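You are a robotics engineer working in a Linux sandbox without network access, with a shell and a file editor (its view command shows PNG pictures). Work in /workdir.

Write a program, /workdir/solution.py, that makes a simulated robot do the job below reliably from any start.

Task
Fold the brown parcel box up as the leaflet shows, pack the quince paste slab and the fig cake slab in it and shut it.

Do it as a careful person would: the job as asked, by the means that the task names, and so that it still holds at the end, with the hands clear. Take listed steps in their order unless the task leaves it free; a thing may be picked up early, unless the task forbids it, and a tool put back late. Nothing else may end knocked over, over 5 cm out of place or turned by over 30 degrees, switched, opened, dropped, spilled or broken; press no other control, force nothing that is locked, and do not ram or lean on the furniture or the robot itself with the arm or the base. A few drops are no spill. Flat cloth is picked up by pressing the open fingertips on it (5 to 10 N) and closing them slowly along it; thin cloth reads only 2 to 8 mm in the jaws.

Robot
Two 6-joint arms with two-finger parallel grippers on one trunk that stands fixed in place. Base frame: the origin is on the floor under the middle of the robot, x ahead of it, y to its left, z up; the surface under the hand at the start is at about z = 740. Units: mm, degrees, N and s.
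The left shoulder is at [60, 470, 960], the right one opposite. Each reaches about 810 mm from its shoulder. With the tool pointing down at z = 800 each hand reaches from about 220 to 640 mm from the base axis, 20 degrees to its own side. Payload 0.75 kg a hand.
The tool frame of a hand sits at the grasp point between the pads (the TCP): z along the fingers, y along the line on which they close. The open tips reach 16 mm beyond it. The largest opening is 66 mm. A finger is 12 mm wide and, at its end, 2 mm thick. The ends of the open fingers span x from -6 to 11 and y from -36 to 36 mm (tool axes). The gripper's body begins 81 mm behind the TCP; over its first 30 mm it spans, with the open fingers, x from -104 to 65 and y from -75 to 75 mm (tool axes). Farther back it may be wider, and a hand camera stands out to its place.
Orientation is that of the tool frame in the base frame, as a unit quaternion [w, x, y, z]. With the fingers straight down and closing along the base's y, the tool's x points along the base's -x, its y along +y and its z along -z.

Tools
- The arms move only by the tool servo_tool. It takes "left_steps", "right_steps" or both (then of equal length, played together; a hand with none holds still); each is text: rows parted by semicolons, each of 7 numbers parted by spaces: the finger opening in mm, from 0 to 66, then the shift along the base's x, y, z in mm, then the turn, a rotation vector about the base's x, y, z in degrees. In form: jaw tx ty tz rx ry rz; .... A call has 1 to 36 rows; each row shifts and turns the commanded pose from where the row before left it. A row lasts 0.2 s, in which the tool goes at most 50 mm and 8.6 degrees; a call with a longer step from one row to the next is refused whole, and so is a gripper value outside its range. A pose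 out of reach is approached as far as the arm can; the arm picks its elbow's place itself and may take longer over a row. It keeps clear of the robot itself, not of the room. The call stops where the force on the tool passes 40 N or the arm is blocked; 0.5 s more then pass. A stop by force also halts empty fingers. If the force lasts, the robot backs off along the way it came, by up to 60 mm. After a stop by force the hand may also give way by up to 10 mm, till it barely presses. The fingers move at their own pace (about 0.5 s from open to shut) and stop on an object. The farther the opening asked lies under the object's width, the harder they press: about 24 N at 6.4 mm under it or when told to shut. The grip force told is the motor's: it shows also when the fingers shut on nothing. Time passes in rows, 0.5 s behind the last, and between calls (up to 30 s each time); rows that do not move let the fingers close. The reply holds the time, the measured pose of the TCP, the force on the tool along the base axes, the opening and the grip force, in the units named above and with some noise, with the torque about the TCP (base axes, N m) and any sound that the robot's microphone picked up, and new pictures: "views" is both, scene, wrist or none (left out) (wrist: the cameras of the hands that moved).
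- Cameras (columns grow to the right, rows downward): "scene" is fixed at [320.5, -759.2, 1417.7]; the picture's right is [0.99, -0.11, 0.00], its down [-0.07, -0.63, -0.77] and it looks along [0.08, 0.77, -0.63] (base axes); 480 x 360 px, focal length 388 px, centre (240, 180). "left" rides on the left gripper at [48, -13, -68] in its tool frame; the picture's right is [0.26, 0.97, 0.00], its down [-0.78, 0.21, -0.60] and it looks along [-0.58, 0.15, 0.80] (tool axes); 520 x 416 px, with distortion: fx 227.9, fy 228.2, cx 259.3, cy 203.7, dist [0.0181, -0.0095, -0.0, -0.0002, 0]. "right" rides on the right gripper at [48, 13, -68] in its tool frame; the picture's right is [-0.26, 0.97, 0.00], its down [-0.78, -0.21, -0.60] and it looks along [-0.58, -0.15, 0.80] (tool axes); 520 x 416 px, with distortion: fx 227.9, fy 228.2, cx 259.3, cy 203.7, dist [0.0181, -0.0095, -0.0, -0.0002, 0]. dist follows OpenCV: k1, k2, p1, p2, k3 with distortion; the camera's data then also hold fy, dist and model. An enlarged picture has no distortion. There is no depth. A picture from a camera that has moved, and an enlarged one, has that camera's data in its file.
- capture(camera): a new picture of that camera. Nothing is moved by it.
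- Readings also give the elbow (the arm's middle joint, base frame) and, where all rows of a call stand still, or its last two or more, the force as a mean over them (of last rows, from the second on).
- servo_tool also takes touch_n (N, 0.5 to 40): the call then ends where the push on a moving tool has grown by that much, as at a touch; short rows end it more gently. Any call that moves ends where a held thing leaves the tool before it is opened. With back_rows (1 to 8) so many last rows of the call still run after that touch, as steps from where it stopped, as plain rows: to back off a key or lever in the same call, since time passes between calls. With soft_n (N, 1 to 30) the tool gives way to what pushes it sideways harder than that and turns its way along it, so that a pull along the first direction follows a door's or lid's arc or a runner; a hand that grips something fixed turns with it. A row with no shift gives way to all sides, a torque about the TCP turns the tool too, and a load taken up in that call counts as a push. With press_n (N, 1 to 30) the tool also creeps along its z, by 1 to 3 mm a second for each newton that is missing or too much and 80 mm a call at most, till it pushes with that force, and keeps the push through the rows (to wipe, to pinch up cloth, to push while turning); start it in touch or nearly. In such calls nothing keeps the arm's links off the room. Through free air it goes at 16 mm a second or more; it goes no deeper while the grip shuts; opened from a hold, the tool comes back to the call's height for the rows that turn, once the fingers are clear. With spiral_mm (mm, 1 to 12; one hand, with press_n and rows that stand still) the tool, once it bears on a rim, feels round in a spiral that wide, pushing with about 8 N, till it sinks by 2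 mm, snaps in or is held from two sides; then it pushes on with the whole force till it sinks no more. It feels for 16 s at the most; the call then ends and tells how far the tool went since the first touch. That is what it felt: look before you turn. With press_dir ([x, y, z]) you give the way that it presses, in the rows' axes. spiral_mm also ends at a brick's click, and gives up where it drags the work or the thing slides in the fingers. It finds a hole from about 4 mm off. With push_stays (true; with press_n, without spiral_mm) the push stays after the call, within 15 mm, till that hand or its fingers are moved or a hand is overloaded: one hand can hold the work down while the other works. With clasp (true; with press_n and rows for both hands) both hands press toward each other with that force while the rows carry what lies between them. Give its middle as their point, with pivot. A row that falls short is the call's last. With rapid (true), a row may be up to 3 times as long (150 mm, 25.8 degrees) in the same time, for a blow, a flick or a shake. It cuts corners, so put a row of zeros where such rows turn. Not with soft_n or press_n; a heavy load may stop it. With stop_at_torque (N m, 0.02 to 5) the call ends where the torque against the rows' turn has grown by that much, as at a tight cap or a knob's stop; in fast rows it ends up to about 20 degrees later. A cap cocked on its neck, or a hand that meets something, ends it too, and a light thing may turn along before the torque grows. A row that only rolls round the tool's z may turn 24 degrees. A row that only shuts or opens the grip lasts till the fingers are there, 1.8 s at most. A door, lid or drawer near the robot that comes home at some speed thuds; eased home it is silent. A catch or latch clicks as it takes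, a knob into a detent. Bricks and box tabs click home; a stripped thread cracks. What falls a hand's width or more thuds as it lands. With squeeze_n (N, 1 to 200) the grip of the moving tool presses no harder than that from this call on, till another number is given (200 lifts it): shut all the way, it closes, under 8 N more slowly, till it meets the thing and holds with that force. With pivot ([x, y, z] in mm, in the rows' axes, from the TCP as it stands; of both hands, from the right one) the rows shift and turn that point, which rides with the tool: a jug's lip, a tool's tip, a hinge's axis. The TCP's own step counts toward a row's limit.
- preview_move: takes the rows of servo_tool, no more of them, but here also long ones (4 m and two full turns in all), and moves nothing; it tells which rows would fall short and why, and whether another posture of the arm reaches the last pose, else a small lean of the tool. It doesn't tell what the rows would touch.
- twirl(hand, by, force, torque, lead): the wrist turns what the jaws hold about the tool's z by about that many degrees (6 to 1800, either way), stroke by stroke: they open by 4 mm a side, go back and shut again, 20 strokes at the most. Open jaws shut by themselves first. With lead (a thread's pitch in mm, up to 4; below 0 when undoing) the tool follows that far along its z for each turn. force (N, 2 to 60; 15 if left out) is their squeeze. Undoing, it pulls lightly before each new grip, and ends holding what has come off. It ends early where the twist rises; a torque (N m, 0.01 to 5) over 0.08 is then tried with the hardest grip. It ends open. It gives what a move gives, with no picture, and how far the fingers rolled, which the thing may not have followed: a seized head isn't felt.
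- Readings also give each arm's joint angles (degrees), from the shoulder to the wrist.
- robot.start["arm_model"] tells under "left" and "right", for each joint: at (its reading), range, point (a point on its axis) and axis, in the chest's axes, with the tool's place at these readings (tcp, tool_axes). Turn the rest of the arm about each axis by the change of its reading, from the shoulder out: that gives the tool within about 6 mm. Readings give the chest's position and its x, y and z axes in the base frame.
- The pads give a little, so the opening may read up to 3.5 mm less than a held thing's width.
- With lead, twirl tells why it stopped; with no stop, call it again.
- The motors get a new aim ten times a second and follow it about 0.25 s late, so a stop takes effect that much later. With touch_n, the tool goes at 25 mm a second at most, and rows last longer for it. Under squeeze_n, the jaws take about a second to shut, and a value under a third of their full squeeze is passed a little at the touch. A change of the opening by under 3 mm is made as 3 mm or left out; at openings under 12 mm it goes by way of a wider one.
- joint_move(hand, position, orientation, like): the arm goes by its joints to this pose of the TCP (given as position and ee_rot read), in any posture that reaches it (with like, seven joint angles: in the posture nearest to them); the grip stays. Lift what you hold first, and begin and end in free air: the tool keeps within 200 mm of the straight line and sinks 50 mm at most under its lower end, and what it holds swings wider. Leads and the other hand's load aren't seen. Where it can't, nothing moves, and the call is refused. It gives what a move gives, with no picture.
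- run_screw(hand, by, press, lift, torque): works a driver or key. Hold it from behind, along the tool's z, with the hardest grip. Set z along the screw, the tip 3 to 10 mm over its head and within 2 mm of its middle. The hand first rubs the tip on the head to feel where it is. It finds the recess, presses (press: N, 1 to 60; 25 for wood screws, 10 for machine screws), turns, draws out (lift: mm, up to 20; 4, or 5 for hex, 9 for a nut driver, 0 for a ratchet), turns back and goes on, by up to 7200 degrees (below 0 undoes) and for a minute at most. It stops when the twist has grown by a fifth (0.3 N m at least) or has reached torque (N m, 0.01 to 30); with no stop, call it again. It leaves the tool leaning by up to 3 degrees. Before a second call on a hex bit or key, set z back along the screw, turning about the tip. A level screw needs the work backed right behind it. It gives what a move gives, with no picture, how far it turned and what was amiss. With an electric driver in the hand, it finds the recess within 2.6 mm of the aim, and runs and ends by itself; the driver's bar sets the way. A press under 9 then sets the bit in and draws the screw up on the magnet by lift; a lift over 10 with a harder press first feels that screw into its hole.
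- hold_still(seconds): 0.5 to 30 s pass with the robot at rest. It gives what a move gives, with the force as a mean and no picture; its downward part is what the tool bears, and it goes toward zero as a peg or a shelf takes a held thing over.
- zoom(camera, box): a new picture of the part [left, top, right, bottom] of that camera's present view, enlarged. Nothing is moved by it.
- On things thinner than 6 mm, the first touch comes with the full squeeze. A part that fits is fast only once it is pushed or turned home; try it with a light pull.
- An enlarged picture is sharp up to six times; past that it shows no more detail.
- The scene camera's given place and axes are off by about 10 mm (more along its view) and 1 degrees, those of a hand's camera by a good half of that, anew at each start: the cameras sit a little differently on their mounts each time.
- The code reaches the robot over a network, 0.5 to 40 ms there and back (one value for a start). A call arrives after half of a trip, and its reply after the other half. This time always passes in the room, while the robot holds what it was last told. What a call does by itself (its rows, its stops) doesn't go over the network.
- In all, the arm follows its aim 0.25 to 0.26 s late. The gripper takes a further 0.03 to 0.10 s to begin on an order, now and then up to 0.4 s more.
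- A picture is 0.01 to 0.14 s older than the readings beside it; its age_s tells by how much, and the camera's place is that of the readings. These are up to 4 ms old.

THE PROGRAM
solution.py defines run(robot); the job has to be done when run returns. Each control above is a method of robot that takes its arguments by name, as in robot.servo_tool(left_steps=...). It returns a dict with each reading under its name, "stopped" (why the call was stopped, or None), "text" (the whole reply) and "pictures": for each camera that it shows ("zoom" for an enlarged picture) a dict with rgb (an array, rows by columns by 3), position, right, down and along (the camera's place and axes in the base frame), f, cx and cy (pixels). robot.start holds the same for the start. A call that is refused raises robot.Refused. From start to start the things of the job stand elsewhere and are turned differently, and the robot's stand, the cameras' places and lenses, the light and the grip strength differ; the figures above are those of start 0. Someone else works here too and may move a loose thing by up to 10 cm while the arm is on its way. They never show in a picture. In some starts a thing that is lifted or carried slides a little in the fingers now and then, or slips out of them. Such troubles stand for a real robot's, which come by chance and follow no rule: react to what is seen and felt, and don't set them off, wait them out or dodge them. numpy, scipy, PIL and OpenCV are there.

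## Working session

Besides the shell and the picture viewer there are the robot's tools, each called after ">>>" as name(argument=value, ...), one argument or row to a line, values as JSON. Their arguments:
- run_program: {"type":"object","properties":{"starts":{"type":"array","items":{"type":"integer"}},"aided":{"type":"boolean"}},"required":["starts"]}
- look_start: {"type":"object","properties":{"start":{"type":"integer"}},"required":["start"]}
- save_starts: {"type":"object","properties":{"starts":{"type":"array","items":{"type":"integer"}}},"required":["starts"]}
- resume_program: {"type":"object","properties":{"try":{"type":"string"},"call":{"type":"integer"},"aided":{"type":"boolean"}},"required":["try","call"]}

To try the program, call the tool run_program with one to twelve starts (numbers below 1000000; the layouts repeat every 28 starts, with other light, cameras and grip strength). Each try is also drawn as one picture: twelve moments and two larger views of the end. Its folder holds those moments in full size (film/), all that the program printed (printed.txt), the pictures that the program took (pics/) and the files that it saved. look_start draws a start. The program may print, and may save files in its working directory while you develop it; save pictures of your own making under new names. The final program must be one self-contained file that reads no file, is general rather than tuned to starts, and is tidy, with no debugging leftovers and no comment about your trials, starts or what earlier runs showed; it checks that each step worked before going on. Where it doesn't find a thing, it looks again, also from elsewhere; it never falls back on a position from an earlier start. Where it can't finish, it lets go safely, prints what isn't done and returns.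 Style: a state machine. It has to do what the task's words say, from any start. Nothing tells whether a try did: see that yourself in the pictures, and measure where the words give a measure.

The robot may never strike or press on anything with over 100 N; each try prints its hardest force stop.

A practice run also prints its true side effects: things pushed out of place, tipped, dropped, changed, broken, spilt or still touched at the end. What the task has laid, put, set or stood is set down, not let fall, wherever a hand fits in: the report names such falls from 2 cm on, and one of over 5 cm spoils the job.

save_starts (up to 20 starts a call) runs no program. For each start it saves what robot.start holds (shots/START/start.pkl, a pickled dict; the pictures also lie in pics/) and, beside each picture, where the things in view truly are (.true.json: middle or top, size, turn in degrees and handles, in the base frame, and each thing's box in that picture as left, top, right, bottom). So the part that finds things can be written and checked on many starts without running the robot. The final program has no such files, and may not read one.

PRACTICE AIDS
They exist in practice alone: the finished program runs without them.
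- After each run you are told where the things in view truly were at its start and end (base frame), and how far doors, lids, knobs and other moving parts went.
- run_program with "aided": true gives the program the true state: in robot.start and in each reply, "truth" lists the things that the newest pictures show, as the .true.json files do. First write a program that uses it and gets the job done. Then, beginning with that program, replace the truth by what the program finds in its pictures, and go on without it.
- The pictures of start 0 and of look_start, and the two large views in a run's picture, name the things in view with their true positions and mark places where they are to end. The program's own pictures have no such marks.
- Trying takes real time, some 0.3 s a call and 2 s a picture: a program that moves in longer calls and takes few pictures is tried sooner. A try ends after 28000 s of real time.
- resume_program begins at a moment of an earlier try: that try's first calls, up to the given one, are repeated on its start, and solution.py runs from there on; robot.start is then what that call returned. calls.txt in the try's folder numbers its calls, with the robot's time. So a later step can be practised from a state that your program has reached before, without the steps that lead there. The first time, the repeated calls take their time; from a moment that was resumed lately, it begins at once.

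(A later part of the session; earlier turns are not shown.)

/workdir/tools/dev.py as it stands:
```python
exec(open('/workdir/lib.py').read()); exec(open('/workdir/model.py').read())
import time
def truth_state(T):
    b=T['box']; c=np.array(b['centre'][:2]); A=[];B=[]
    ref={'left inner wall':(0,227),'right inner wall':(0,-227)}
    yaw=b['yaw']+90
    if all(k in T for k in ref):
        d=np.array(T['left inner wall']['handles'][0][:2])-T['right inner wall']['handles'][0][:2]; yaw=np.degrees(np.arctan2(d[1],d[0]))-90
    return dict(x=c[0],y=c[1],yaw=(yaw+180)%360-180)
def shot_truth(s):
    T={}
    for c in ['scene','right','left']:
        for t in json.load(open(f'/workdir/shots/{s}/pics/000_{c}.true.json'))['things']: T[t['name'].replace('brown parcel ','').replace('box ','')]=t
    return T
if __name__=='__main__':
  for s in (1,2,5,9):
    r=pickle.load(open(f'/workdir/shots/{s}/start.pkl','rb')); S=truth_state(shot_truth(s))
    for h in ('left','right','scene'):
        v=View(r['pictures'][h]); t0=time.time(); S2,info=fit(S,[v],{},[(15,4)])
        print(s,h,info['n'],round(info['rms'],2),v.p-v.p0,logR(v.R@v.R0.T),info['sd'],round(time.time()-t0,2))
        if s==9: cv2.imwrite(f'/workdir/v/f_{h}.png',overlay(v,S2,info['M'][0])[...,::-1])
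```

View /workdir/v/a.png

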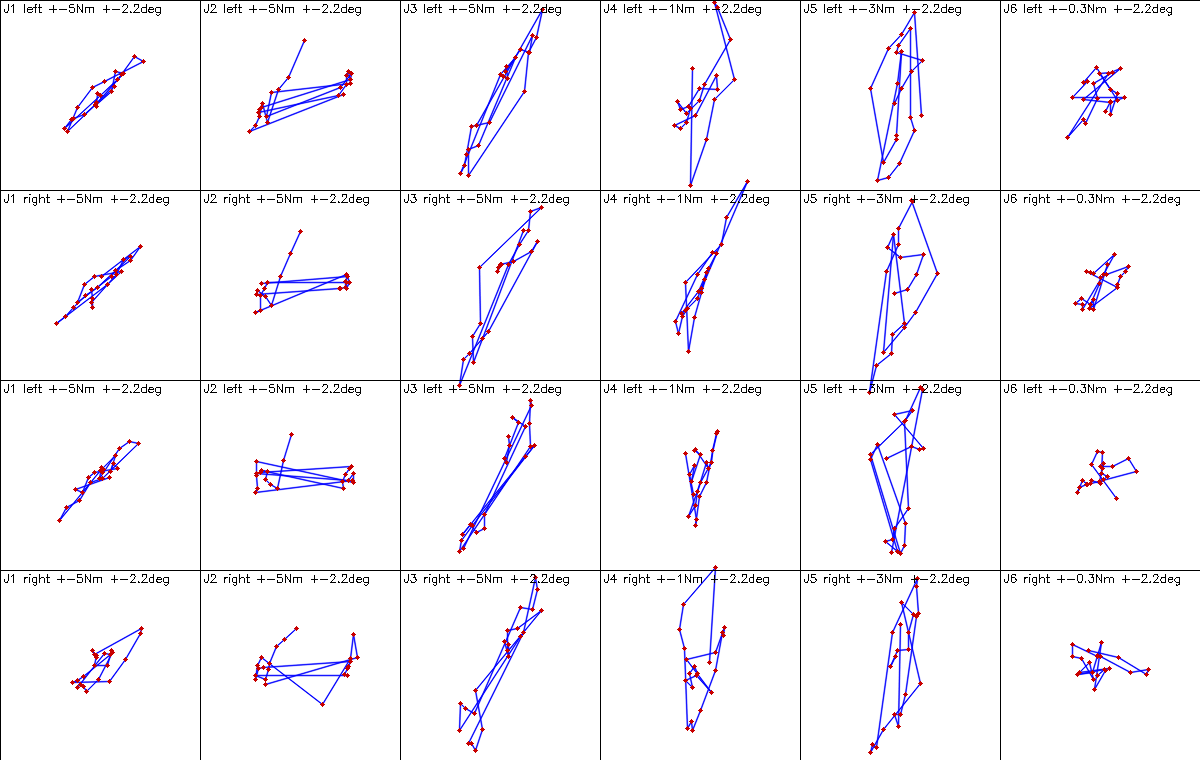

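```bash
cd /workdir && wc -l src/*.py tools/*.py
```

```text
   57 src/a_math.py
   80 src/b_box.py
  168 src/c_vision.py
  221 src/d_arms.py
   78 src/dev.py
  231 src/e_job.py
   12 tools/build.py
   88 tools/check.py
   21 tools/dev.py
   32 tools/dry.py
    8 tools/env.py
   15 tools/fric.py
   24 tools/geom.py
   13 tools/mosaic.py
   16 tools/sheet.py
   16 tools/summ.py
   14 tools/t.py
 1094 total
```

```bash
cd /workdir && cat src/a_math.py src/b_box.py src/d_arms.py
```

```text
import re

import cv2
import numpy as np
from scipy.spatial.transform import Rotation

TABLE = 740.0
HANDS = ('left', 'right')
SIDE = {'left': 1, 'right': -1}
TIP = np.array([3.5, 0.0, 16.5])  # middle of the fingertips' ends, from the TCP, in tool axes
UP = np.array([0.0, 0.0, 1.0])


def unit(v):
    v = np.asarray(v, float)
    return v / np.linalg.norm(v)


def sind(a):
    return np.sin(np.radians(a))


def cosd(a):
    return np.cos(np.radians(a))


def rotv(v):
    """Rotation matrix of a rotation vector in degrees."""
    return cv2.Rodrigues(np.radians(np.asarray(v, float)))[0]


def log_rot(R):
    """Rotation vector, in degrees, of a rotation matrix."""
    return np.degrees(Rotation.from_matrix(R).as_rotvec())


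def quat_rot(q):
    return Rotation.from_quat([q[1], q[2], q[3], q[0]]).as_matrix()


def frame(z, x=None, y=None):
    """Tool axes with the given z, and x or y as near as can be to the one given."""
    z = unit(z)
    if x is not None:
        x = unit(np.asarray(x, float) - z * np.dot(x, z))
        y = np.cross(z, x)
    else:
        y = unit(np.asarray(y, float) - z * np.dot(y, z))
        x = np.cross(y, z)
    return np.column_stack([x, y, z])


def nearest_rotation(M):
    U, _, V = np.linalg.svd(M)
    return U @ V


# ---------------------------------------------------------------- the box
# Box axes: origin under the middle of the floor panel, u toward the lid, v to the left, z up.
# A box state is a dict of x, y, yaw and the angle of each crease (0 is flat).

def mirrored(points):
    return list(points) + [(u, -v) for u, v in points[::-1]]


def cut_blank():
    """Panel name -> (parent, point on its crease, crease axis, outline on the flat blank)."""
    panels = {
        'base': (None, None, None, mirrored([(-56.5, 98.2), (56.5, 98.2)])),
        'front': ('base', (-56.5, 0), (0, 1),
                  mirrored([(-111, 3), (-114, 8), (-121.4, 10.8), (-121.4, 95), (-56.5, 95)])),
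        'back': ('base', (56.5, 0), (0, -1), mirrored([(56.5, 95), (121.6, 95)])),
        'lid': ('back', (121.6, 0), (0, -1), mirrored([(121.6, 87.6), (231.6, 87.6)])),
        'flap': ('lid', (231.4, 0), (0, -1),
                 mirrored([(231.6, 82.5), (272.4, 82.4), (282.1, 79.7), (288.3, 72.1), (290.4, 61.7)])),
    }
    ear = [(59.6, 95), (59.8, 143.5), (63.3, 146.9), (103.8, 146.8), (117.6, 122.3), (119.3, 95)]
    outer = [(-57, 98.2), (-58.3, 102), (-58.3, 163.3), (58.3, 163.3), (58.3, 102), (57, 98.2)]
    top = [(-54, 163.3), (-53.7, 170.1), (53.7, 170.1), (54, 163.3)]
    half = [(-53.7, 170.1), (-50.9, 231.8), (-40.4, 231.8), (-39, 234.6), (-20.8, 234.6), (-19.4, 231.8)]
    inner = half + [(-u, v) for u, v in half[::-1]]
    wing = [(124.4, 87.6), (126.1, 98.2), (131.1, 109.1), (140.6, 120.6), (153.8, 131.8), (170.9, 142.6),
            (205.4, 142.8), (224.9, 87.6)]
    for side, s in SIDE.items():
        for name, parent, crease, points in (
                ('outer', 'base', 98.2, outer), ('top', side + ' outer', 163.3, top),
                ('inner', side + ' top', 170.1, inner), ('front ear', 'front', 95, [(-u, v) for u, v in ear[::-1]]),
                ('back ear', 'back', 95, ear), ('wing', 'lid', 87.2, wing)):
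            panels[f'{side} {name}'] = (parent, (0, s * crease), (s, 0), [(u, s * v) for u, v in points[::s]])
    return panels


PANELS = cut_blank()
NAMES = list(PANELS)
CARD = 3.0


def placed(box):
    """Panel name -> (R, t), which carries a point of the flat blank to its place in the room."""
    out = {}
    for name, (parent, at, axis, _) in PANELS.items():
        if parent is None:
            out[name] = (rotv([0, 0, box['yaw']]), np.array([box['x'], box['y'], TABLE]))
        else:
            R, t = out[parent]
            Q = rotv(np.array([*axis, 0.0]) * box.get(name, 0))
            pivot = np.array([*at, CARD / 2])
            out[name] = (R @ Q, t + R @ (pivot - Q @ pivot))
    return out


def edge_samples(step=5.0):
    rows = []
    for i, name in enumerate(NAMES):
        points = np.array(PANELS[name][3], float)
        for a, b in zip(points, np.roll(points, -1, 0)):
            n = int(round(np.linalg.norm(b - a) / step))
            rows += [(i, *(a + (b - a) * (j + 0.5) / n), *unit(b - a)) for j in range(n)]
    rows = np.array(rows)
    return rows[:, 0].astype(int), rows[:, 1:3], rows[:, 3:5]


EDGE_PANEL, EDGE_AT, EDGE_DIR = edge_samples()


def to_room(places, panel, points):
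    R = np.array([places[n][0] for n in NAMES])[panel]
    t = np.array([places[n][1] for n in NAMES])[panel]
    return np.einsum('nij,nj->ni', R, points) + t


def outline(places, name, z):
    points = np.array(PANELS[name][3], float)
    R, t = places[name]
    return np.c_[points, np.full(len(points), z)] @ R.T + t


# ---------------------------------------------------------------- moving

JOINTS = [0, 1, 3, 4, 5, 6]
DEAD_BAND = np.array([0.22, 0.9, 0.45, 0.12, 0.2, 0.15])  # degrees that friction keeps each joint behind its aim
STIFFNESS = np.array([750, 4400, 3800, 180, 650, 180.0])  # N mm for each degree off the aim


class Arm:
    """Kinematics of one arm from the robot's own model."""

    def __init__(self, model, chest):
        self.at = np.array(model['at'])[JOINTS]
        self.range = np.array(model['range'])[JOINTS]
        self.points = np.array(model['point'])[JOINTS] + chest
        self.axes = np.array([unit(model['axis'][i]) for i in JOINTS])
        self.tcp = np.array(model['tcp']) + chest
        self.tool = nearest_rotation(np.array(model['tool_axes']).T)

    def forward(self, q, jacobian=False):
        R, t, axes, points = np.eye(3), np.zeros(3), [], []
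        for axis, point, turn in zip(self.axes, self.points, q - self.at):
            axes.append(R @ axis)
            points.append(R @ point + t)
            Q = rotv(axis * turn)
            R, t = R @ Q, R @ (point - Q @ point) + t
        p, R = R @ self.tcp + t, R @ self.tool
        if not jacobian:
            return p, R
        return p, R, np.hstack([np.radians(np.cross(axes, p - np.array(points))), axes]).T

    def inverse(self, p, R, q):
        weight = np.array([1, 1, 1, 3, 3, 3.0])
        for _ in range(60):
            now, axes, J = self.forward(q, True)
            error = np.r_[p - now, log_rot(R @ axes.T)] * weight
            if np.linalg.norm(error) < 0.02:
                break
            J = J * weight[:, None]
            step = np.linalg.solve(J.T @ J + 0.01 * np.eye(6), J.T @ error)
            q = np.clip(q + step * min(1, 15 / np.abs(step).max()), self.range[:, 0], self.range[:, 1])
        return q, np.linalg.norm(error)


class Hand:
    """One hand. Poses are those of the point midway between the fingertips, corrected by the calibration:
    tip and axes are where it is, aim and R where it was last sent."""

    def __init__(self, name, start):
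        self.name = name
        self.arm = Arm(start['arm_model'][name], np.array(start['chest position'], float))
        self.offset, self.mount = np.zeros(6), np.zeros(6)
        self.lag = np.zeros(6)
        self.jaw = min(66, round(start[name + '_opening']))
        self.read(start)
        self.sync()

    def read(self, reply):
        self.told = (np.array(reply[self.name + '_position'], float), quat_rot(reply[self.name + '_ee_rot']))
        self.joints = self.arm.inverse(*self.told, np.array(reply[self.name + '_joint angles'])[JOINTS])[0]
        p, self.axes = self.arm.forward(self.joints + self.offset)
        self.tip = p + self.axes @ TIP
        self.force = np.array(reply[self.name + '_ft_force'])
        self.opening = reply[self.name + '_opening']

    def sync(self):
        """Take the place where the hand has come to rest as its aim."""
        self.q, self.aim, self.R = self.joints, self.tip, self.axes
        self.push, self.lead = np.zeros(3), np.zeros(6)
        self.command = self.arm.forward(self.q + self.lag)

    def path(self, way, mm, deg):
        """Cut way points (tip, axes, jaw, push; None keeps the last) into steps of at most mm, deg and 3 N."""
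        last, steps = (self.aim, self.R, self.jaw, self.push), []
        for point in way:
            p, R, _, force = last
            last = q, Q, jaw, push = [old if new is None else new for old, new in zip(last, (*point, None, None, None))]
            turn = log_rot(Q @ R.T)
            n = int(np.ceil(max(1, np.linalg.norm(q - p) / mm, np.linalg.norm(turn) / deg, np.linalg.norm(push - force) / 3)))
            steps += [(p + (q - p) * i / n, rotv(turn * i / n) @ R, jaw, force + (push - force) * i / n)
                      for i in range(1, n + 1)]
        return steps

    def rows(self, steps):
        """Servo rows for the steps. Each joint is led by as much as it gives under the push that the fingertips are
        to exert, and by its dead band in the way that it last turned."""
        rows = []
        for tip, R, jaw, push in steps:
            q, miss = self.arm.inverse(tip - R @ TIP, R, self.q + self.offset)
            J = self.arm.forward(q, True)[2]
            lead = (np.degrees(J[:3].T @ push) + J[3:].T @ np.cross(R @ TIP, push)) / STIFFNESS
            q = q - self.offset
            watch(self, q, miss, tip)  # DEV
            self.lag = np.clip(self.lag + (q + lead - self.q - self.lead) * DEAD_BAND / 0.08, -DEAD_BAND, DEAD_BAND)
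            p, Q = self.arm.forward(q + lead + self.lag)
            shift, turn = p - self.command[0], log_rot(Q @ self.command[1].T)
            part = 1 / max(1, np.linalg.norm(shift) / 49, np.linalg.norm(turn) / 8.5)
            rows.append(' '.join(f'{value:.3f}' for value in (jaw, *(part * shift), *(part * turn))))
            self.command = (self.command[0] + part * shift, rotv(part * turn) @ self.command[1])
            self.q, self.aim, self.R, self.jaw, self.push, self.lead = q, tip, R, jaw, push, lead
        return ';'.join(rows)

    def posture(self, tip, R, flipped):
        """Joint angles for a pose, with the wrist bent the usual way or the other."""
        best = (np.inf, None)
        for roll in (-130, -45, 45, 130):
            for twist in (-120, 0, 120):
                seed = np.array([35, 30, 110, roll, -50 if flipped else 50, twist], float)
                q, miss = self.arm.inverse(tip - R @ TIP, R, seed)
                best = min(best, (miss + 100 * ((q[4] < 0) != flipped), q), key=lambda pair: pair[0])
                if best[0] < 0.1:
                    return best[1]
        return best[1]

    def camera_pose(self, view, offset, mount):
        p, R = self.arm.forward(view.joints + offset)
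        return R @ rotv(mount[3:]) @ view.in_tool[0], p + R @ (view.in_tool[1] + mount[:3])


class Rig:
    """Both hands and the cameras."""

    def __init__(self, robot):
        self.robot = robot
        self.reply = robot.start
        self.hands = {name: Hand(name, robot.start) for name in HANDS}
        self.scene_shift = np.zeros(6)

    def take(self, reply):
        self.reply = reply
        for hand in self.hands.values():
            hand.read(reply)

    def move(self, ways, mm=30, deg=6, free=False, **options):
        """Run way points for one or both hands. False if the robot stopped on the way. Card that slides out from
        between the fingers also ends a call; the way is then taken up again."""
        paths = {name: self.hands[name].path(way, mm, deg) for name, way in ways.items()}
        count = max(len(path) for path in paths.values())
        for path in paths.values():
            path += [path[-1]] * (count - len(path))
        done = 0
        while done < count:
            rows = {name + '_steps': self.hands[name].rows(path[done:done + 36]) for name, path in paths.items()}
            self.take(self.robot.servo_tool(**rows, **options))
            remark(self)  # DEV
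            stop = self.reply['stopped']
            if not stop:
                done += 36
                continue
            self.take(self.robot.hold_still(seconds=0.5))
            for hand in self.hands.values():
                hand.lag = np.zeros(6)
                hand.sync()
            row = re.search(r'row (\d+)', stop)
            if 'left the tool' not in stop or not row:
                return False
            done += max(1, int(row.group(1)) - 1)
        if free:
            for name in paths:
                self.hands[name].sync()
        return True

    def swing(self, name, tip, R, flipped):
        """Go to a pose through free air by the joints, with the wrist bent the usual way or the other."""
        hand = self.hands[name]
        q = hand.posture(tip, R, flipped) - hand.offset
        p, Q = hand.arm.forward(q)
        x, y, z, w = Rotation.from_matrix(Q).as_quat()
        self.take(self.robot.joint_move(hand=name, position=p.tolist(), orientation=[w, x, y, z],
                                        like=np.insert(q, 2, 0).tolist()))
        remark(self)  # DEV
        hand.lag = np.zeros(6)
        hand.sync()

    def view(self, camera, picture=None):
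        """A view from that camera, placed by the calibration."""
        if picture is None:
            reply = self.robot.capture(camera=camera)
            note_truth(reply)  # DEV
            picture = reply['pictures'][camera]
        view = View(picture, camera)
        if camera in HANDS:
            hand = self.hands[camera]
            p, R = hand.told
            view.joints, view.in_tool = hand.joints, (R.T @ view.R, R.T @ (view.p - p))
            view.R, view.p = hand.camera_pose(view, hand.offset, hand.mount)
        else:
            view.R, view.p = rotv(self.scene_shift[3:]) @ view.R, view.p + self.scene_shift[:3]
        return view

    def calibrate(self, box, views):
        """Find joint offsets, camera mounts and the blank's place from views already matched to the blank.

        Returns the blank's place and the worst view's median misfit in pixels."""
        arm_sigma = [1, 0.5, 0.5, 2, 2, 2] + [6] * 3 + [0.5] * 3
        sigma = np.array([50, 50, 20] + arm_sigma * 2 + [12] * 3 + [1] * 3)

        def state(x):
            return {'x': box['x'] + x[0], 'y': box['y'] + x[1], 'yaw': box['yaw'] + x[2]}

        def misfits(x):
            places, out = placed(state(x)), []
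            for v in views:
                if v.camera in HANDS:
                    own = x[3 + 12 * HANDS.index(v.camera):]
                    pose = self.hands[v.camera].camera_pose(v, own[:6], own[6:12])
                else:
                    pose = rotv(x[30:33]) @ v.told[0], v.told[1] + x[27:30]
                out.append(v.misfit(places, v.matches, pose))
            return out

        x = np.zeros(len(sigma))
        for width in (8, 2, 0.8):
            x, _ = robust_step(lambda x: np.concatenate(misfits(x)), x, sigma, width)
        for i, hand in enumerate(self.hands.values()):
            hand.offset, hand.mount = x[3 + 12 * i:][:6], x[9 + 12 * i:][:6]
            hand.read(self.reply)
            hand.sync()
        self.scene_shift = x[27:33]
        return state(x), max(np.median(np.abs(m)) for m in misfits(x))
```

```bash
cd /workdir && cat src/e_job.py src/dev.py
```

```text
# ---------------------------------------------------------------- the job

def lean(hand, toward_u=0.0, outward=0.0, spin=0.0):
    """Tool axes pointing down, the wrist leaning ahead and to its own side; at spin 0 the camera faces the robot."""
    s = SIDE[hand]
    back = np.array([sind(toward_u), s * sind(outward), np.sqrt(1 - sind(toward_u) ** 2 - sind(outward) ** 2)])
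    return frame(-back, x=[-cosd(spin), s * sind(spin), 0])


def astride(inward, R, jaw=66):
    """From the outer fingertip to the middle between the tips."""
    return jaw / 2 * np.sign(R[:, 1] @ inward) * R[:, 1]


class Fold:
    """A panel that turns up from the table about a level crease."""

    def __init__(self, crease, inward, length):
        self.crease, self.inward, self.length = crease, inward, length

    def at(self, angle, radius=None, side=0):
        """Point in the panel (side 0) or on its outer face (side 1), at its edge unless a radius is given."""
        radial = sind(angle) * UP - cosd(angle) * self.inward
        outer = -cosd(angle) * UP - sind(angle) * self.inward
        return self.crease + (self.length if radius is None else radius) * radial + side * CARD / 2 * outer


STILL = (None,)
SURVEY = (((-50, 150, 250), (0, 0, 0)), ((-10, 150, 150), (0, 20, 0)), ((50, 160, 120), (20, 38, 0)),
          ((30, 150, 120), (10, 25, 50)), ((60, 150, 140), (0, 0, 95)), ((60, 150, 150), (-22, 0, 45)),
          ((0, 150, 150), (0, 10, -40)), ((-30, 190, 240), (0, 0, 10)))


class Job:
    def __init__(self, robot):
        self.rig = Rig(robot)
        self.hands = self.rig.hands
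        self.box = None

    def survey(self):
        """Look at the flat blank from several sides and calibrate the arms and cameras on it."""
        rig = self.rig
        views = [rig.view(c, rig.reply['pictures'][c]) for c in (*HANDS, 'scene')]
        box = search_blank(views)
        box, _, _ = fit_box(box, views, {'x': 30, 'y': 30, 'yaw': 5}, (12, 2.5), (30, 24, 16, 10))
        kept = []
        for (dx, dy, z), angles in SURVEY:
            rig.move({h: [([box['x'] + dx, box['y'] + SIDE[h] * dy, TABLE + z], lean(h, *angles), 66), STILL, STILL]
                      for h in HANDS}, mm=40, deg=7.5, free=True, views='wrist')
            kept += [rig.view(h, rig.reply['pictures'][h]) for h in HANDS]
        kept.append(rig.view('scene'))
        counts = [fit_box(box, [v], {}, (15, 4), (36, 30, 24, 16, 10, 6, 4, 3))[2] for v in kept]
        print(counts)  # DEV
        self.box, worst = rig.calibrate(box, [v for v, n in zip(kept, counts) if n > 60])
        print('worst', worst)  # DEV
        return kept

    # -- places and simple moves

    @property
    def axes(self):
        return rotv([0, 0, self.box['yaw']])

    def at(self, u, v, z):
        return self.axes @ [u, v, z] + [self.box['x'], self.box['y'], TABLE]

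    def on_panel(self, name, u, v, z, **angles):
        """Room place of a point of the flat blank, and the panel's turn, with some creases at other angles."""
        R, t = placed({**self.box, **angles})[name]
        return R @ [u, v, z] + t, R

    def lean(self, name, *angles):
        return self.axes @ lean(name, *angles)

    def way_to(self, name, tip, R, jaw, height):
        """Way points up to a height over the table, across, and down to a pose; a long spin goes the way the wrist can."""
        hand = self.hands[name]
        start, end = (np.r_[p[:2], max(p[2], TABLE + height)] for p in (hand.aim, tip))
        first, last = ((np.degrees(np.arctan2(SIDE[name] * Q[1, 0], -Q[0, 0])) + 115) % 360 - 115 for Q in (hand.R, R))
        middle = [((start + end) / 2, lean(name, 0, 10, (first + last) / 2))] if abs(last - first) > 120 else []
        return [(start,), *middle, (end, R, jaw), (tip,), STILL]

    def travel(self, name, tip, R, jaw, height=110):
        self.rig.move({name: self.way_to(name, tip, R, jaw, height)}, mm=40, deg=8, free=True, squeeze_n=200)

    def hold(self, name, u, v, R, force=12, height=110):
        """Pin the card to the table with the shut fingertips."""
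        spot = self.at(u, v, CARD + 0.5)
        self.travel(name, spot + 14 * UP, R, 0, height)
        self.rig.move({name: [(spot, R), (None, None, None, -force * UP), STILL]}, mm=5)

    def bear_down(self, name, force):
        """Press straight down and keep pressing. The soft arm has to be sent partly toward its shoulder for that."""
        hand = self.hands[name]
        home = unit((hand.arm.points[0] - hand.tip) * [1, 1, 0])
        self.rig.move({name: [STILL] * 4}, press_n=force, press_dir=unit(0.55 * home - UP).tolist(), push_stays=True)

    def lift_off(self, *names, height=80):
        ways = {name: [(self.hands[name].tip, None, None, np.zeros(3))] +
                [(self.hands[name].tip + z * UP,) for z in (15, height)] for name in names}
        self.rig.move(ways, mm=20, free=True)

    def drag(self, goal):
        """Slide the blank to a new place under both hands."""
        rig, start = self.rig, dict(self.box)
        press = {'press_n': 3, 'press_dir': [0, 0, -1]}

        def both(z):
            return {h: (self.at(-10, SIDE[h] * 122, z), lean(h, 0, 3, 15), 0) for h in HANDS}

        rig.move({h: self.way_to(h, *both(18)[h], 110) for h in HANDS}, free=True, squeeze_n=200)
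        rig.move({h: [both(CARD + 1)[h]] for h in HANDS}, mm=6)
        rig.move({h: [STILL] * 3 for h in HANDS}, **press)
        landed = {h: hand.tip - hand.aim for h, hand in self.hands.items()}
        ways = {h: [] for h in HANDS}
        steps = int(2 + max(np.hypot(goal['x'] - start['x'], goal['y'] - start['y']) / 8, abs(goal['yaw'] - start['yaw']) / 2.5))
        for part in np.linspace(0, 1, steps)[1:]:
            self.box = {**start, **{key: start[key] + part * (goal[key] - start[key]) for key in goal}}
            for h in HANDS:
                ways[h].append(both(CARD + 1)[h])
        rig.move(ways, **press)
        print('   lag', *[hand.tip - hand.aim - landed[h] for h, hand in self.hands.items()])  # DEV
        rig.move({h: [(hand.aim - (hand.tip - hand.aim - landed[h]) * [1, 1, 0],), STILL] for h, hand in self.hands.items()}, **press)
        self.lift_off(*HANDS, height=140)

    def scoop(self, name, fold, R, angle=50, jaw=66, height=90, squeeze=4):
        """Give a flat panel a first bend: the outer finger lands beside its edge, the grip keeps it pressed on the
        edge, and the hand lifts it round its crease."""
        rig, hand = self.rig, self.hands[name]
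        shift = astride(fold.inward, R, jaw) + (5 * abs(R[2, 0]) - CARD / 2 + 0.3) * UP
        start = fold.at(0) + shift - 4 * fold.inward
        self.travel(name, start + 15 * UP, R, jaw, height)
        rig.move({name: [(start + 4 * UP, R), STILL]}, mm=5, free=True)
        rig.move({name: [(start, R)]}, mm=2)
        print('   down', self.axes.T @ (hand.tip - hand.aim), hand.force)  # DEV
        rig.move({name: [(None, None, 0), STILL]}, squeeze_n=squeeze)
        finger = hand.tip - astride(fold.inward, R, hand.opening)
        print('   in', self.axes.T @ (finger - fold.at(0)), hand.force, hand.opening, rig.reply[name + '_gripper_force'])  # DEV
        shift = start - fold.at(0)
        rig.move({name: [(fold.at(a) + shift + 3 * fold.inward * min(1, a / 8),) for a in (1, 2, 4, 8, *range(14, angle + 1, 6))]}, mm=8)
        print('   up', self.axes.T @ (hand.tip - hand.aim), hand.force, hand.opening)  # DEV
        rig.move({name: [(None, None, jaw), STILL, (hand.aim - 12 * fold.inward + 30 * UP,), STILL]}, free=True)

    def fold_over(self, name, fold, R, rest, peak, release=82, depth=15):
        """Get the outer finger under a bent panel's edge, push the panel round to the peak and ease it back."""
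        rig, hand, along = self.rig, self.hands[name], R[:, 2]
        flush = np.degrees(np.arctan2(-along[2], along @ fold.inward))
        first = min(depth, (fold.at(rest, side=1)[2] - TABLE - 4) / -along[2])

        def place(a, gap=0.0, height=0.0, jaw=None):
            deep = np.interp(a, [rest + 15, max(flush, rest + 16)], [first, depth])
            finger = fold.at(a, side=1) + deep * along if a < flush else fold.at(a, fold.length - deep, 1)
            jaw = jaw or np.interp(a, [80, 120], [66, 32])
            return finger + astride(fold.inward, R, jaw) - gap * fold.inward + height * UP, R, jaw

        rig.move({name: [place(rest, 13, 55), place(rest, 13, 8), STILL]}, free=True)
        way = [place(rest, 13), place(rest, 3)]
        way += [place(a, np.interp(a, [rest, rest + 40], [3, 0])) for a in np.arange(rest + 5, peak - 4, 8)]
        rig.move({name: way + [place(peak), STILL]}, mm=9, squeeze_n=10)
        peek(self, name, 'peak')  # DEV
        way = [place(a, jaw=32) for a in np.arange(peak - 10, release + 2, -12)]
        rig.move({name: way + [place(release, jaw=32), place(release, 8, 25, 40), place(release, 20, 50), STILL]}, mm=15, free=True)

    def ear_grip(self, name, angle, lean, spin):
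        """Pose that pinches a back ear near its tip, with the back wall at that angle."""
        tip, _ = self.on_panel(f'{name} back ear', 71, SIDE[name] * 133, CARD / 2, back=angle)
        return tip, self.lean(name, lean, 0, spin)

    def raise_back(self, name, spin, last_lean, lean=18):
        """Pinch that hand's back ear and turn the back wall up by it."""
        rig, start = self.rig, self.box.get('back', 0)
        tip, R = self.ear_grip(name, start, lean, spin)
        self.travel(name, tip - 45 * R[:, 2], R, 36, 130)
        rig.move({name: [(tip, R), STILL]}, mm=15)
        rig.move({name: [(None, None, 0), STILL]}, squeeze_n=22)
        peek(self, name, 'pinched')  # DEV
        self.box[f'{name} back ear'] = 90
        way = []
        for a in np.linspace(start, 92, 16)[1:]:
            tip, R = self.ear_grip(name, a, max(last_lean, lean - 1.2 * (a - start)), spin)
            way.append((tip - np.interp(a, [start + 15, 92], [0, 10]) * UP, R))
        rig.move({name: way[:8]}); peek(self, name, 'half')  # DEV
        rig.move({name: way[8:] + [STILL]})
        self.box['back'] = 92
        peek(self, name, 'raised')  # DEV

    def fork(self, name, v, z, tilt, jaw, finger=1):
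        """Pose astride a side wall, by the place of the outer fingertip (finger 1) or the inner one (-1)."""
        s = SIDE[name]
        R = self.lean(name, 0, tilt, np.interp(tilt, [12, 25], [180, np.interp(v, [140, 235], [166, 140])]))
        return self.at(-18, s * v, z) + finger * astride(self.axes @ [0, -s, 0], R, jaw), R, jaw

    def side_edge(self, name):
        """Distance and angle of a side's free edge from the crease of its outer wall."""
        s = SIDE[name]
        _, v, z = self.axes.T @ (self.on_panel(name + ' inner', 0, s * 231.8, CARD / 2)[0] - self.at(0, s * 98.2, CARD / 2))
        return np.hypot(v, z), np.degrees(np.arctan2(z, s * v))

    def roll_side(self, name):
        """Push a side up and over its ears with the inner finger; the outer one backs the wall for the last pinch."""
        rig, (length, start) = self.rig, self.side_edge(name)

        def under_edge(a, gap=0, height=0):
            depth, jaw = np.interp(a, [start, 85], [12, 20]), np.interp(a, [start, 85], [24, 66])
            return self.fork(name, 100.7 + length * cosd(a) + gap, 1.5 + length * sind(a) - depth + height, 28, jaw, -1)

        self.travel(name, *under_edge(start, 20, 10), 150)
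        rig.move({name: [under_edge(start, 15)] + [under_edge(a) for a in np.linspace(start, 90, 8)] + [STILL]}, mm=15)
        peek(self, name, 'upright')  # DEV
        rig.move({name: [self.fork(name, v, z, 28, 66) for v, z in ((141, 71), (124, 54), (111, 42))] + [STILL]}, mm=8)
        peek(self, name, 'broken')  # DEV
        rig.move({name: [self.fork(name, v, z, t, j) for v, z, t, j in ((104, 33, 23, 60), (101, 26, 14, 52), (100, 21, 6, 44))] + [STILL]}, mm=5, deg=3)
        peek(self, name, 'half')  # DEV
        rig.move({name: [self.fork(name, 99.7, z, t, j) for z, t, j in ((18, 2, 37), (15, 0, 31))] + [STILL]}, mm=5, deg=3)
        peek(self, name, 'down')  # DEV
        rig.move({name: [(*self.fork(name, 99.7, 15, 0, width)[:2], 0) for width in (20, 10)] + [STILL] * 2}, squeeze_n=200)
        peek(self, name, 'pinch')  # DEV

    def look(self, cameras=HANDS, free=None, spread=6):
        """Update the box's place, and the creases named in free (name -> spread), from new pictures."""
        views, box = [self.rig.view(c) for c in cameras], self.box
        for key, width in (free or {}).items():
            angles = np.unique(np.clip(box.get(key, 0) + np.linspace(-3, 3, 25) * width, 0, 172))
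            box = max(({**box, key: a} for a in angles), key=lambda state: overlap(state, views))
        free = {'x': spread, 'y': spread, 'yaw': spread / 3, **(free or {})}
        box, left_over, count = fit_box(box, views, free, (0.7, 0.25))
        print('   look', count, ' '.join(f'{short(k)}={box[k]:.1f}~{left_over[k]:.1f}' for k in free), truth_line())  # DEV
        for v in views:  # DEV
            cv2.imwrite(f'o{self.rig.robot.n:03d}_{v.camera}.jpg', overlay(v, box)[..., ::-1])  # DEV
        self.box = box
        return left_over
import pickle, base64, sys
np.set_printoptions(precision=1,suppress=True,linewidth=220)
TRUTH={}; FRESH={}
RENAME={'front wall':'front','back wall':'back','tuck flap':'flap'}
def tname(n):
    n=n.replace('brown parcel box ','').replace('brown parcel ','').replace('lid wing','wing').replace('wall top','top').replace('outer wall','outer').replace('inner wall','inner')
    return RENAME.get(n,n)
def note_truth(reply):
    d={tname(t['name']):t for t in reply.get('truth',[])}; FRESH.update(d); TRUTH.update(d)
def short(n): return ''.join(w[0] for w in n.split()) if ' ' in n else n
def truth_line():
    if 'box' not in TRUTH: return ''
    b=TRUTH['box']; s=f"T[{b['centre'][0]:.0f},{b['centre'][1]:.0f},{b['centre'][2]:.0f} y{b['yaw']+90:.0f} t{b['tilt']:.0f}] "+' '.join(f"{short(n)}={t['now']:.0f}" for n,t in sorted(FRESH.items()) if 'now' in t and abs(t['now'])>1.5)
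    FRESH.clear(); return s
def true_box():
    b=TRUTH['box']; return {'x':b['centre'][0],'y':b['centre'][1],'yaw':b['yaw']+90,**{n:t['now'] for n,t in TRUTH.items() if 'now' in t}}
WARNED={}; LOG=[]
def watch(hand,q,miss,tip):
    if miss>1: kind='REACH'
    elif np.abs(q-hand.q).max()>25 or abs(q[4])<11: kind='SINGULAR'
    else: return
    if not WARNED.get((kind,hand.name)): print(kind,hand.name,tip,round(miss,1),q.round(0))
    WARNED[kind,hand.name]=True
def remark(rig):
    WARNED.clear(); note_truth(rig.reply)
    LOG.append({n:(h.joints,h.q+h.lag,h.force,np.array(rig.reply[n+'_torque']),h.lag) for n,h in rig.hands.items()})
    known=('t','text','pictures','stopped','truth','arm_model','chest position','chest axes','stops so far')
    own=('position','ee_rot','ft_force','torque','opening','gripper_force','joint angles','elbow','still pressing with','mean force')
    extra=[f'{k}={v}' for k,v in rig.reply.items() if k not in known and k.split('_',1)[-1] not in own and not k.startswith('stop') and 'joints allow' not in k]
    low=rig.reply['text'].lower()
    if any(w in low for w in('click','sound','heard','thud','microph')): extra.append('SOUND '+' '.join(l for l in low.split('\n') if any(w in l for w in('click','sound','heard','thud','microph'))))
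    if extra or rig.reply['stopped']: print('NOTE',(rig.reply['stopped'] or '')[:90],[e[:150] for e in extra])
def overlay(v,S,k=2):
    im=cv2.resize(v.rgb,None,fx=k,fy=k,interpolation=cv2.INTER_CUBIC); T=placed(S)
    for n in NAMES:
        xy,z=v.project(outline(T,n,3))
        if z.min()>10: cv2.polylines(im,[np.round(((xy+.5)*k-.5)*8).astype(np.int32)],True,(0,255,0),1,cv2.LINE_AA,3)
    if hasattr(v,'matches'):
        for p in v.matches[2]: cv2.circle(im,tuple(np.round((p+.5)*k-.5).astype(int)),1,(255,0,255),-1)
    return im
class Counted:
    """Counts the robot calls, so that a saved state can be paired with a call number."""
    def __init__(s,robot,n=0): s._r=robot; s.n=n
    def __getattr__(s,k):
        a=getattr(s._r,k)
        if k in('start','Refused'): return a
        def f(*x,**kw):
            s.n+=1; return a(*x,**kw)
        return f
def save_state(job,tag):
    rig=job.rig; r,rep=rig.robot,rig.reply; rig.robot=None; rig.reply=None
    d={k:v for k,v in job.__dict__.items() if k not in('rig','hands','robot')}
    hands={n:{k:v for k,v in h.__dict__.items() if k!='arm'} for n,h in rig.hands.items()}
    arms={n:h.arm.__dict__ for n,h in rig.hands.items()}
    pickle.dump((d,hands,arms,{k:v for k,v in rig.__dict__.items() if k not in('hands','robot','reply')},dict(TRUTH),r.n),open(f'state_{r.n}_{tag}.pkl','wb'))
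    rig.robot,rig.reply=r,rep
def load_state(cls,robot,blob):
    d,hands,arms,rigd,T,n=pickle.loads(base64.b64decode(blob)); TRUTH.update(T)
    job=cls.__new__(cls); job.__dict__.update(d); rig=Rig.__new__(Rig); rig.__dict__.update(rigd); rig.robot=Counted(robot,n); rig.reply=robot.start; rig.hands={}
    for name in HANDS:
        h=Hand.__new__(Hand); h.push,h.lead=np.zeros(3),np.zeros(6); h.__dict__.update(hands[name]); h.arm=Arm.__new__(Arm); h.arm.__dict__.update(arms[name]); rig.hands[name]=h
    job.rig=rig; job.hands=rig.hands
    for h in rig.hands.values(): h.read(robot.start)
    return job

def snap(job,tag='',w=230,at=None):
    rig=job.rig
    if not hasattr(rig,'cam'):
        v=rig.view('scene'); rig.cam=(v.R,v.p,v.f,v.centre)
    R,p,f,c=rig.cam; l=((np.array([job.box['x']+20,job.box['y'],790.]) if at is None else at)-p)@R; u,v=c+f*l[:2]/l[2]; k=w*f/l[2]
    r=rig.robot.zoom(camera='scene',box=[int(max(0,u-k)),int(max(0,v-.75*k)),int(min(480,u+k)),int(min(360,v+.75*k))]); note_truth(r)
    print(f"#{rig.robot.n} {tag}",truth_line(),' '.join(f"{n[0]}:e{h.tip-h.aim}F{h.force.round(0)}" for n,h in job.hands.items() if np.abs(h.tip-h.aim).max()>0.01))
def peek(job,name,tag=''):
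    job.rig.view(name); h=job.hands[name]; print(f'#{job.rig.robot.n}',tag,job.axes.T@(h.tip-h.aim),h.force.round(0),h.opening,truth_line())
def closeup(job,name,at,w=30,tag=''):
    rig=job.rig; v=rig.view(name); (u,w_),z=v.project(np.array(at)); k=w*v.f/z
    r=rig.robot.zoom(camera=name,box=[int(max(0,u-k)),int(max(0,w_-.8*k)),int(min(520,u+k)),int(min(416,w_+.8*k))]); note_truth(r)
    print(f'#{rig.robot.n} zoom',tag,truth_line())
```

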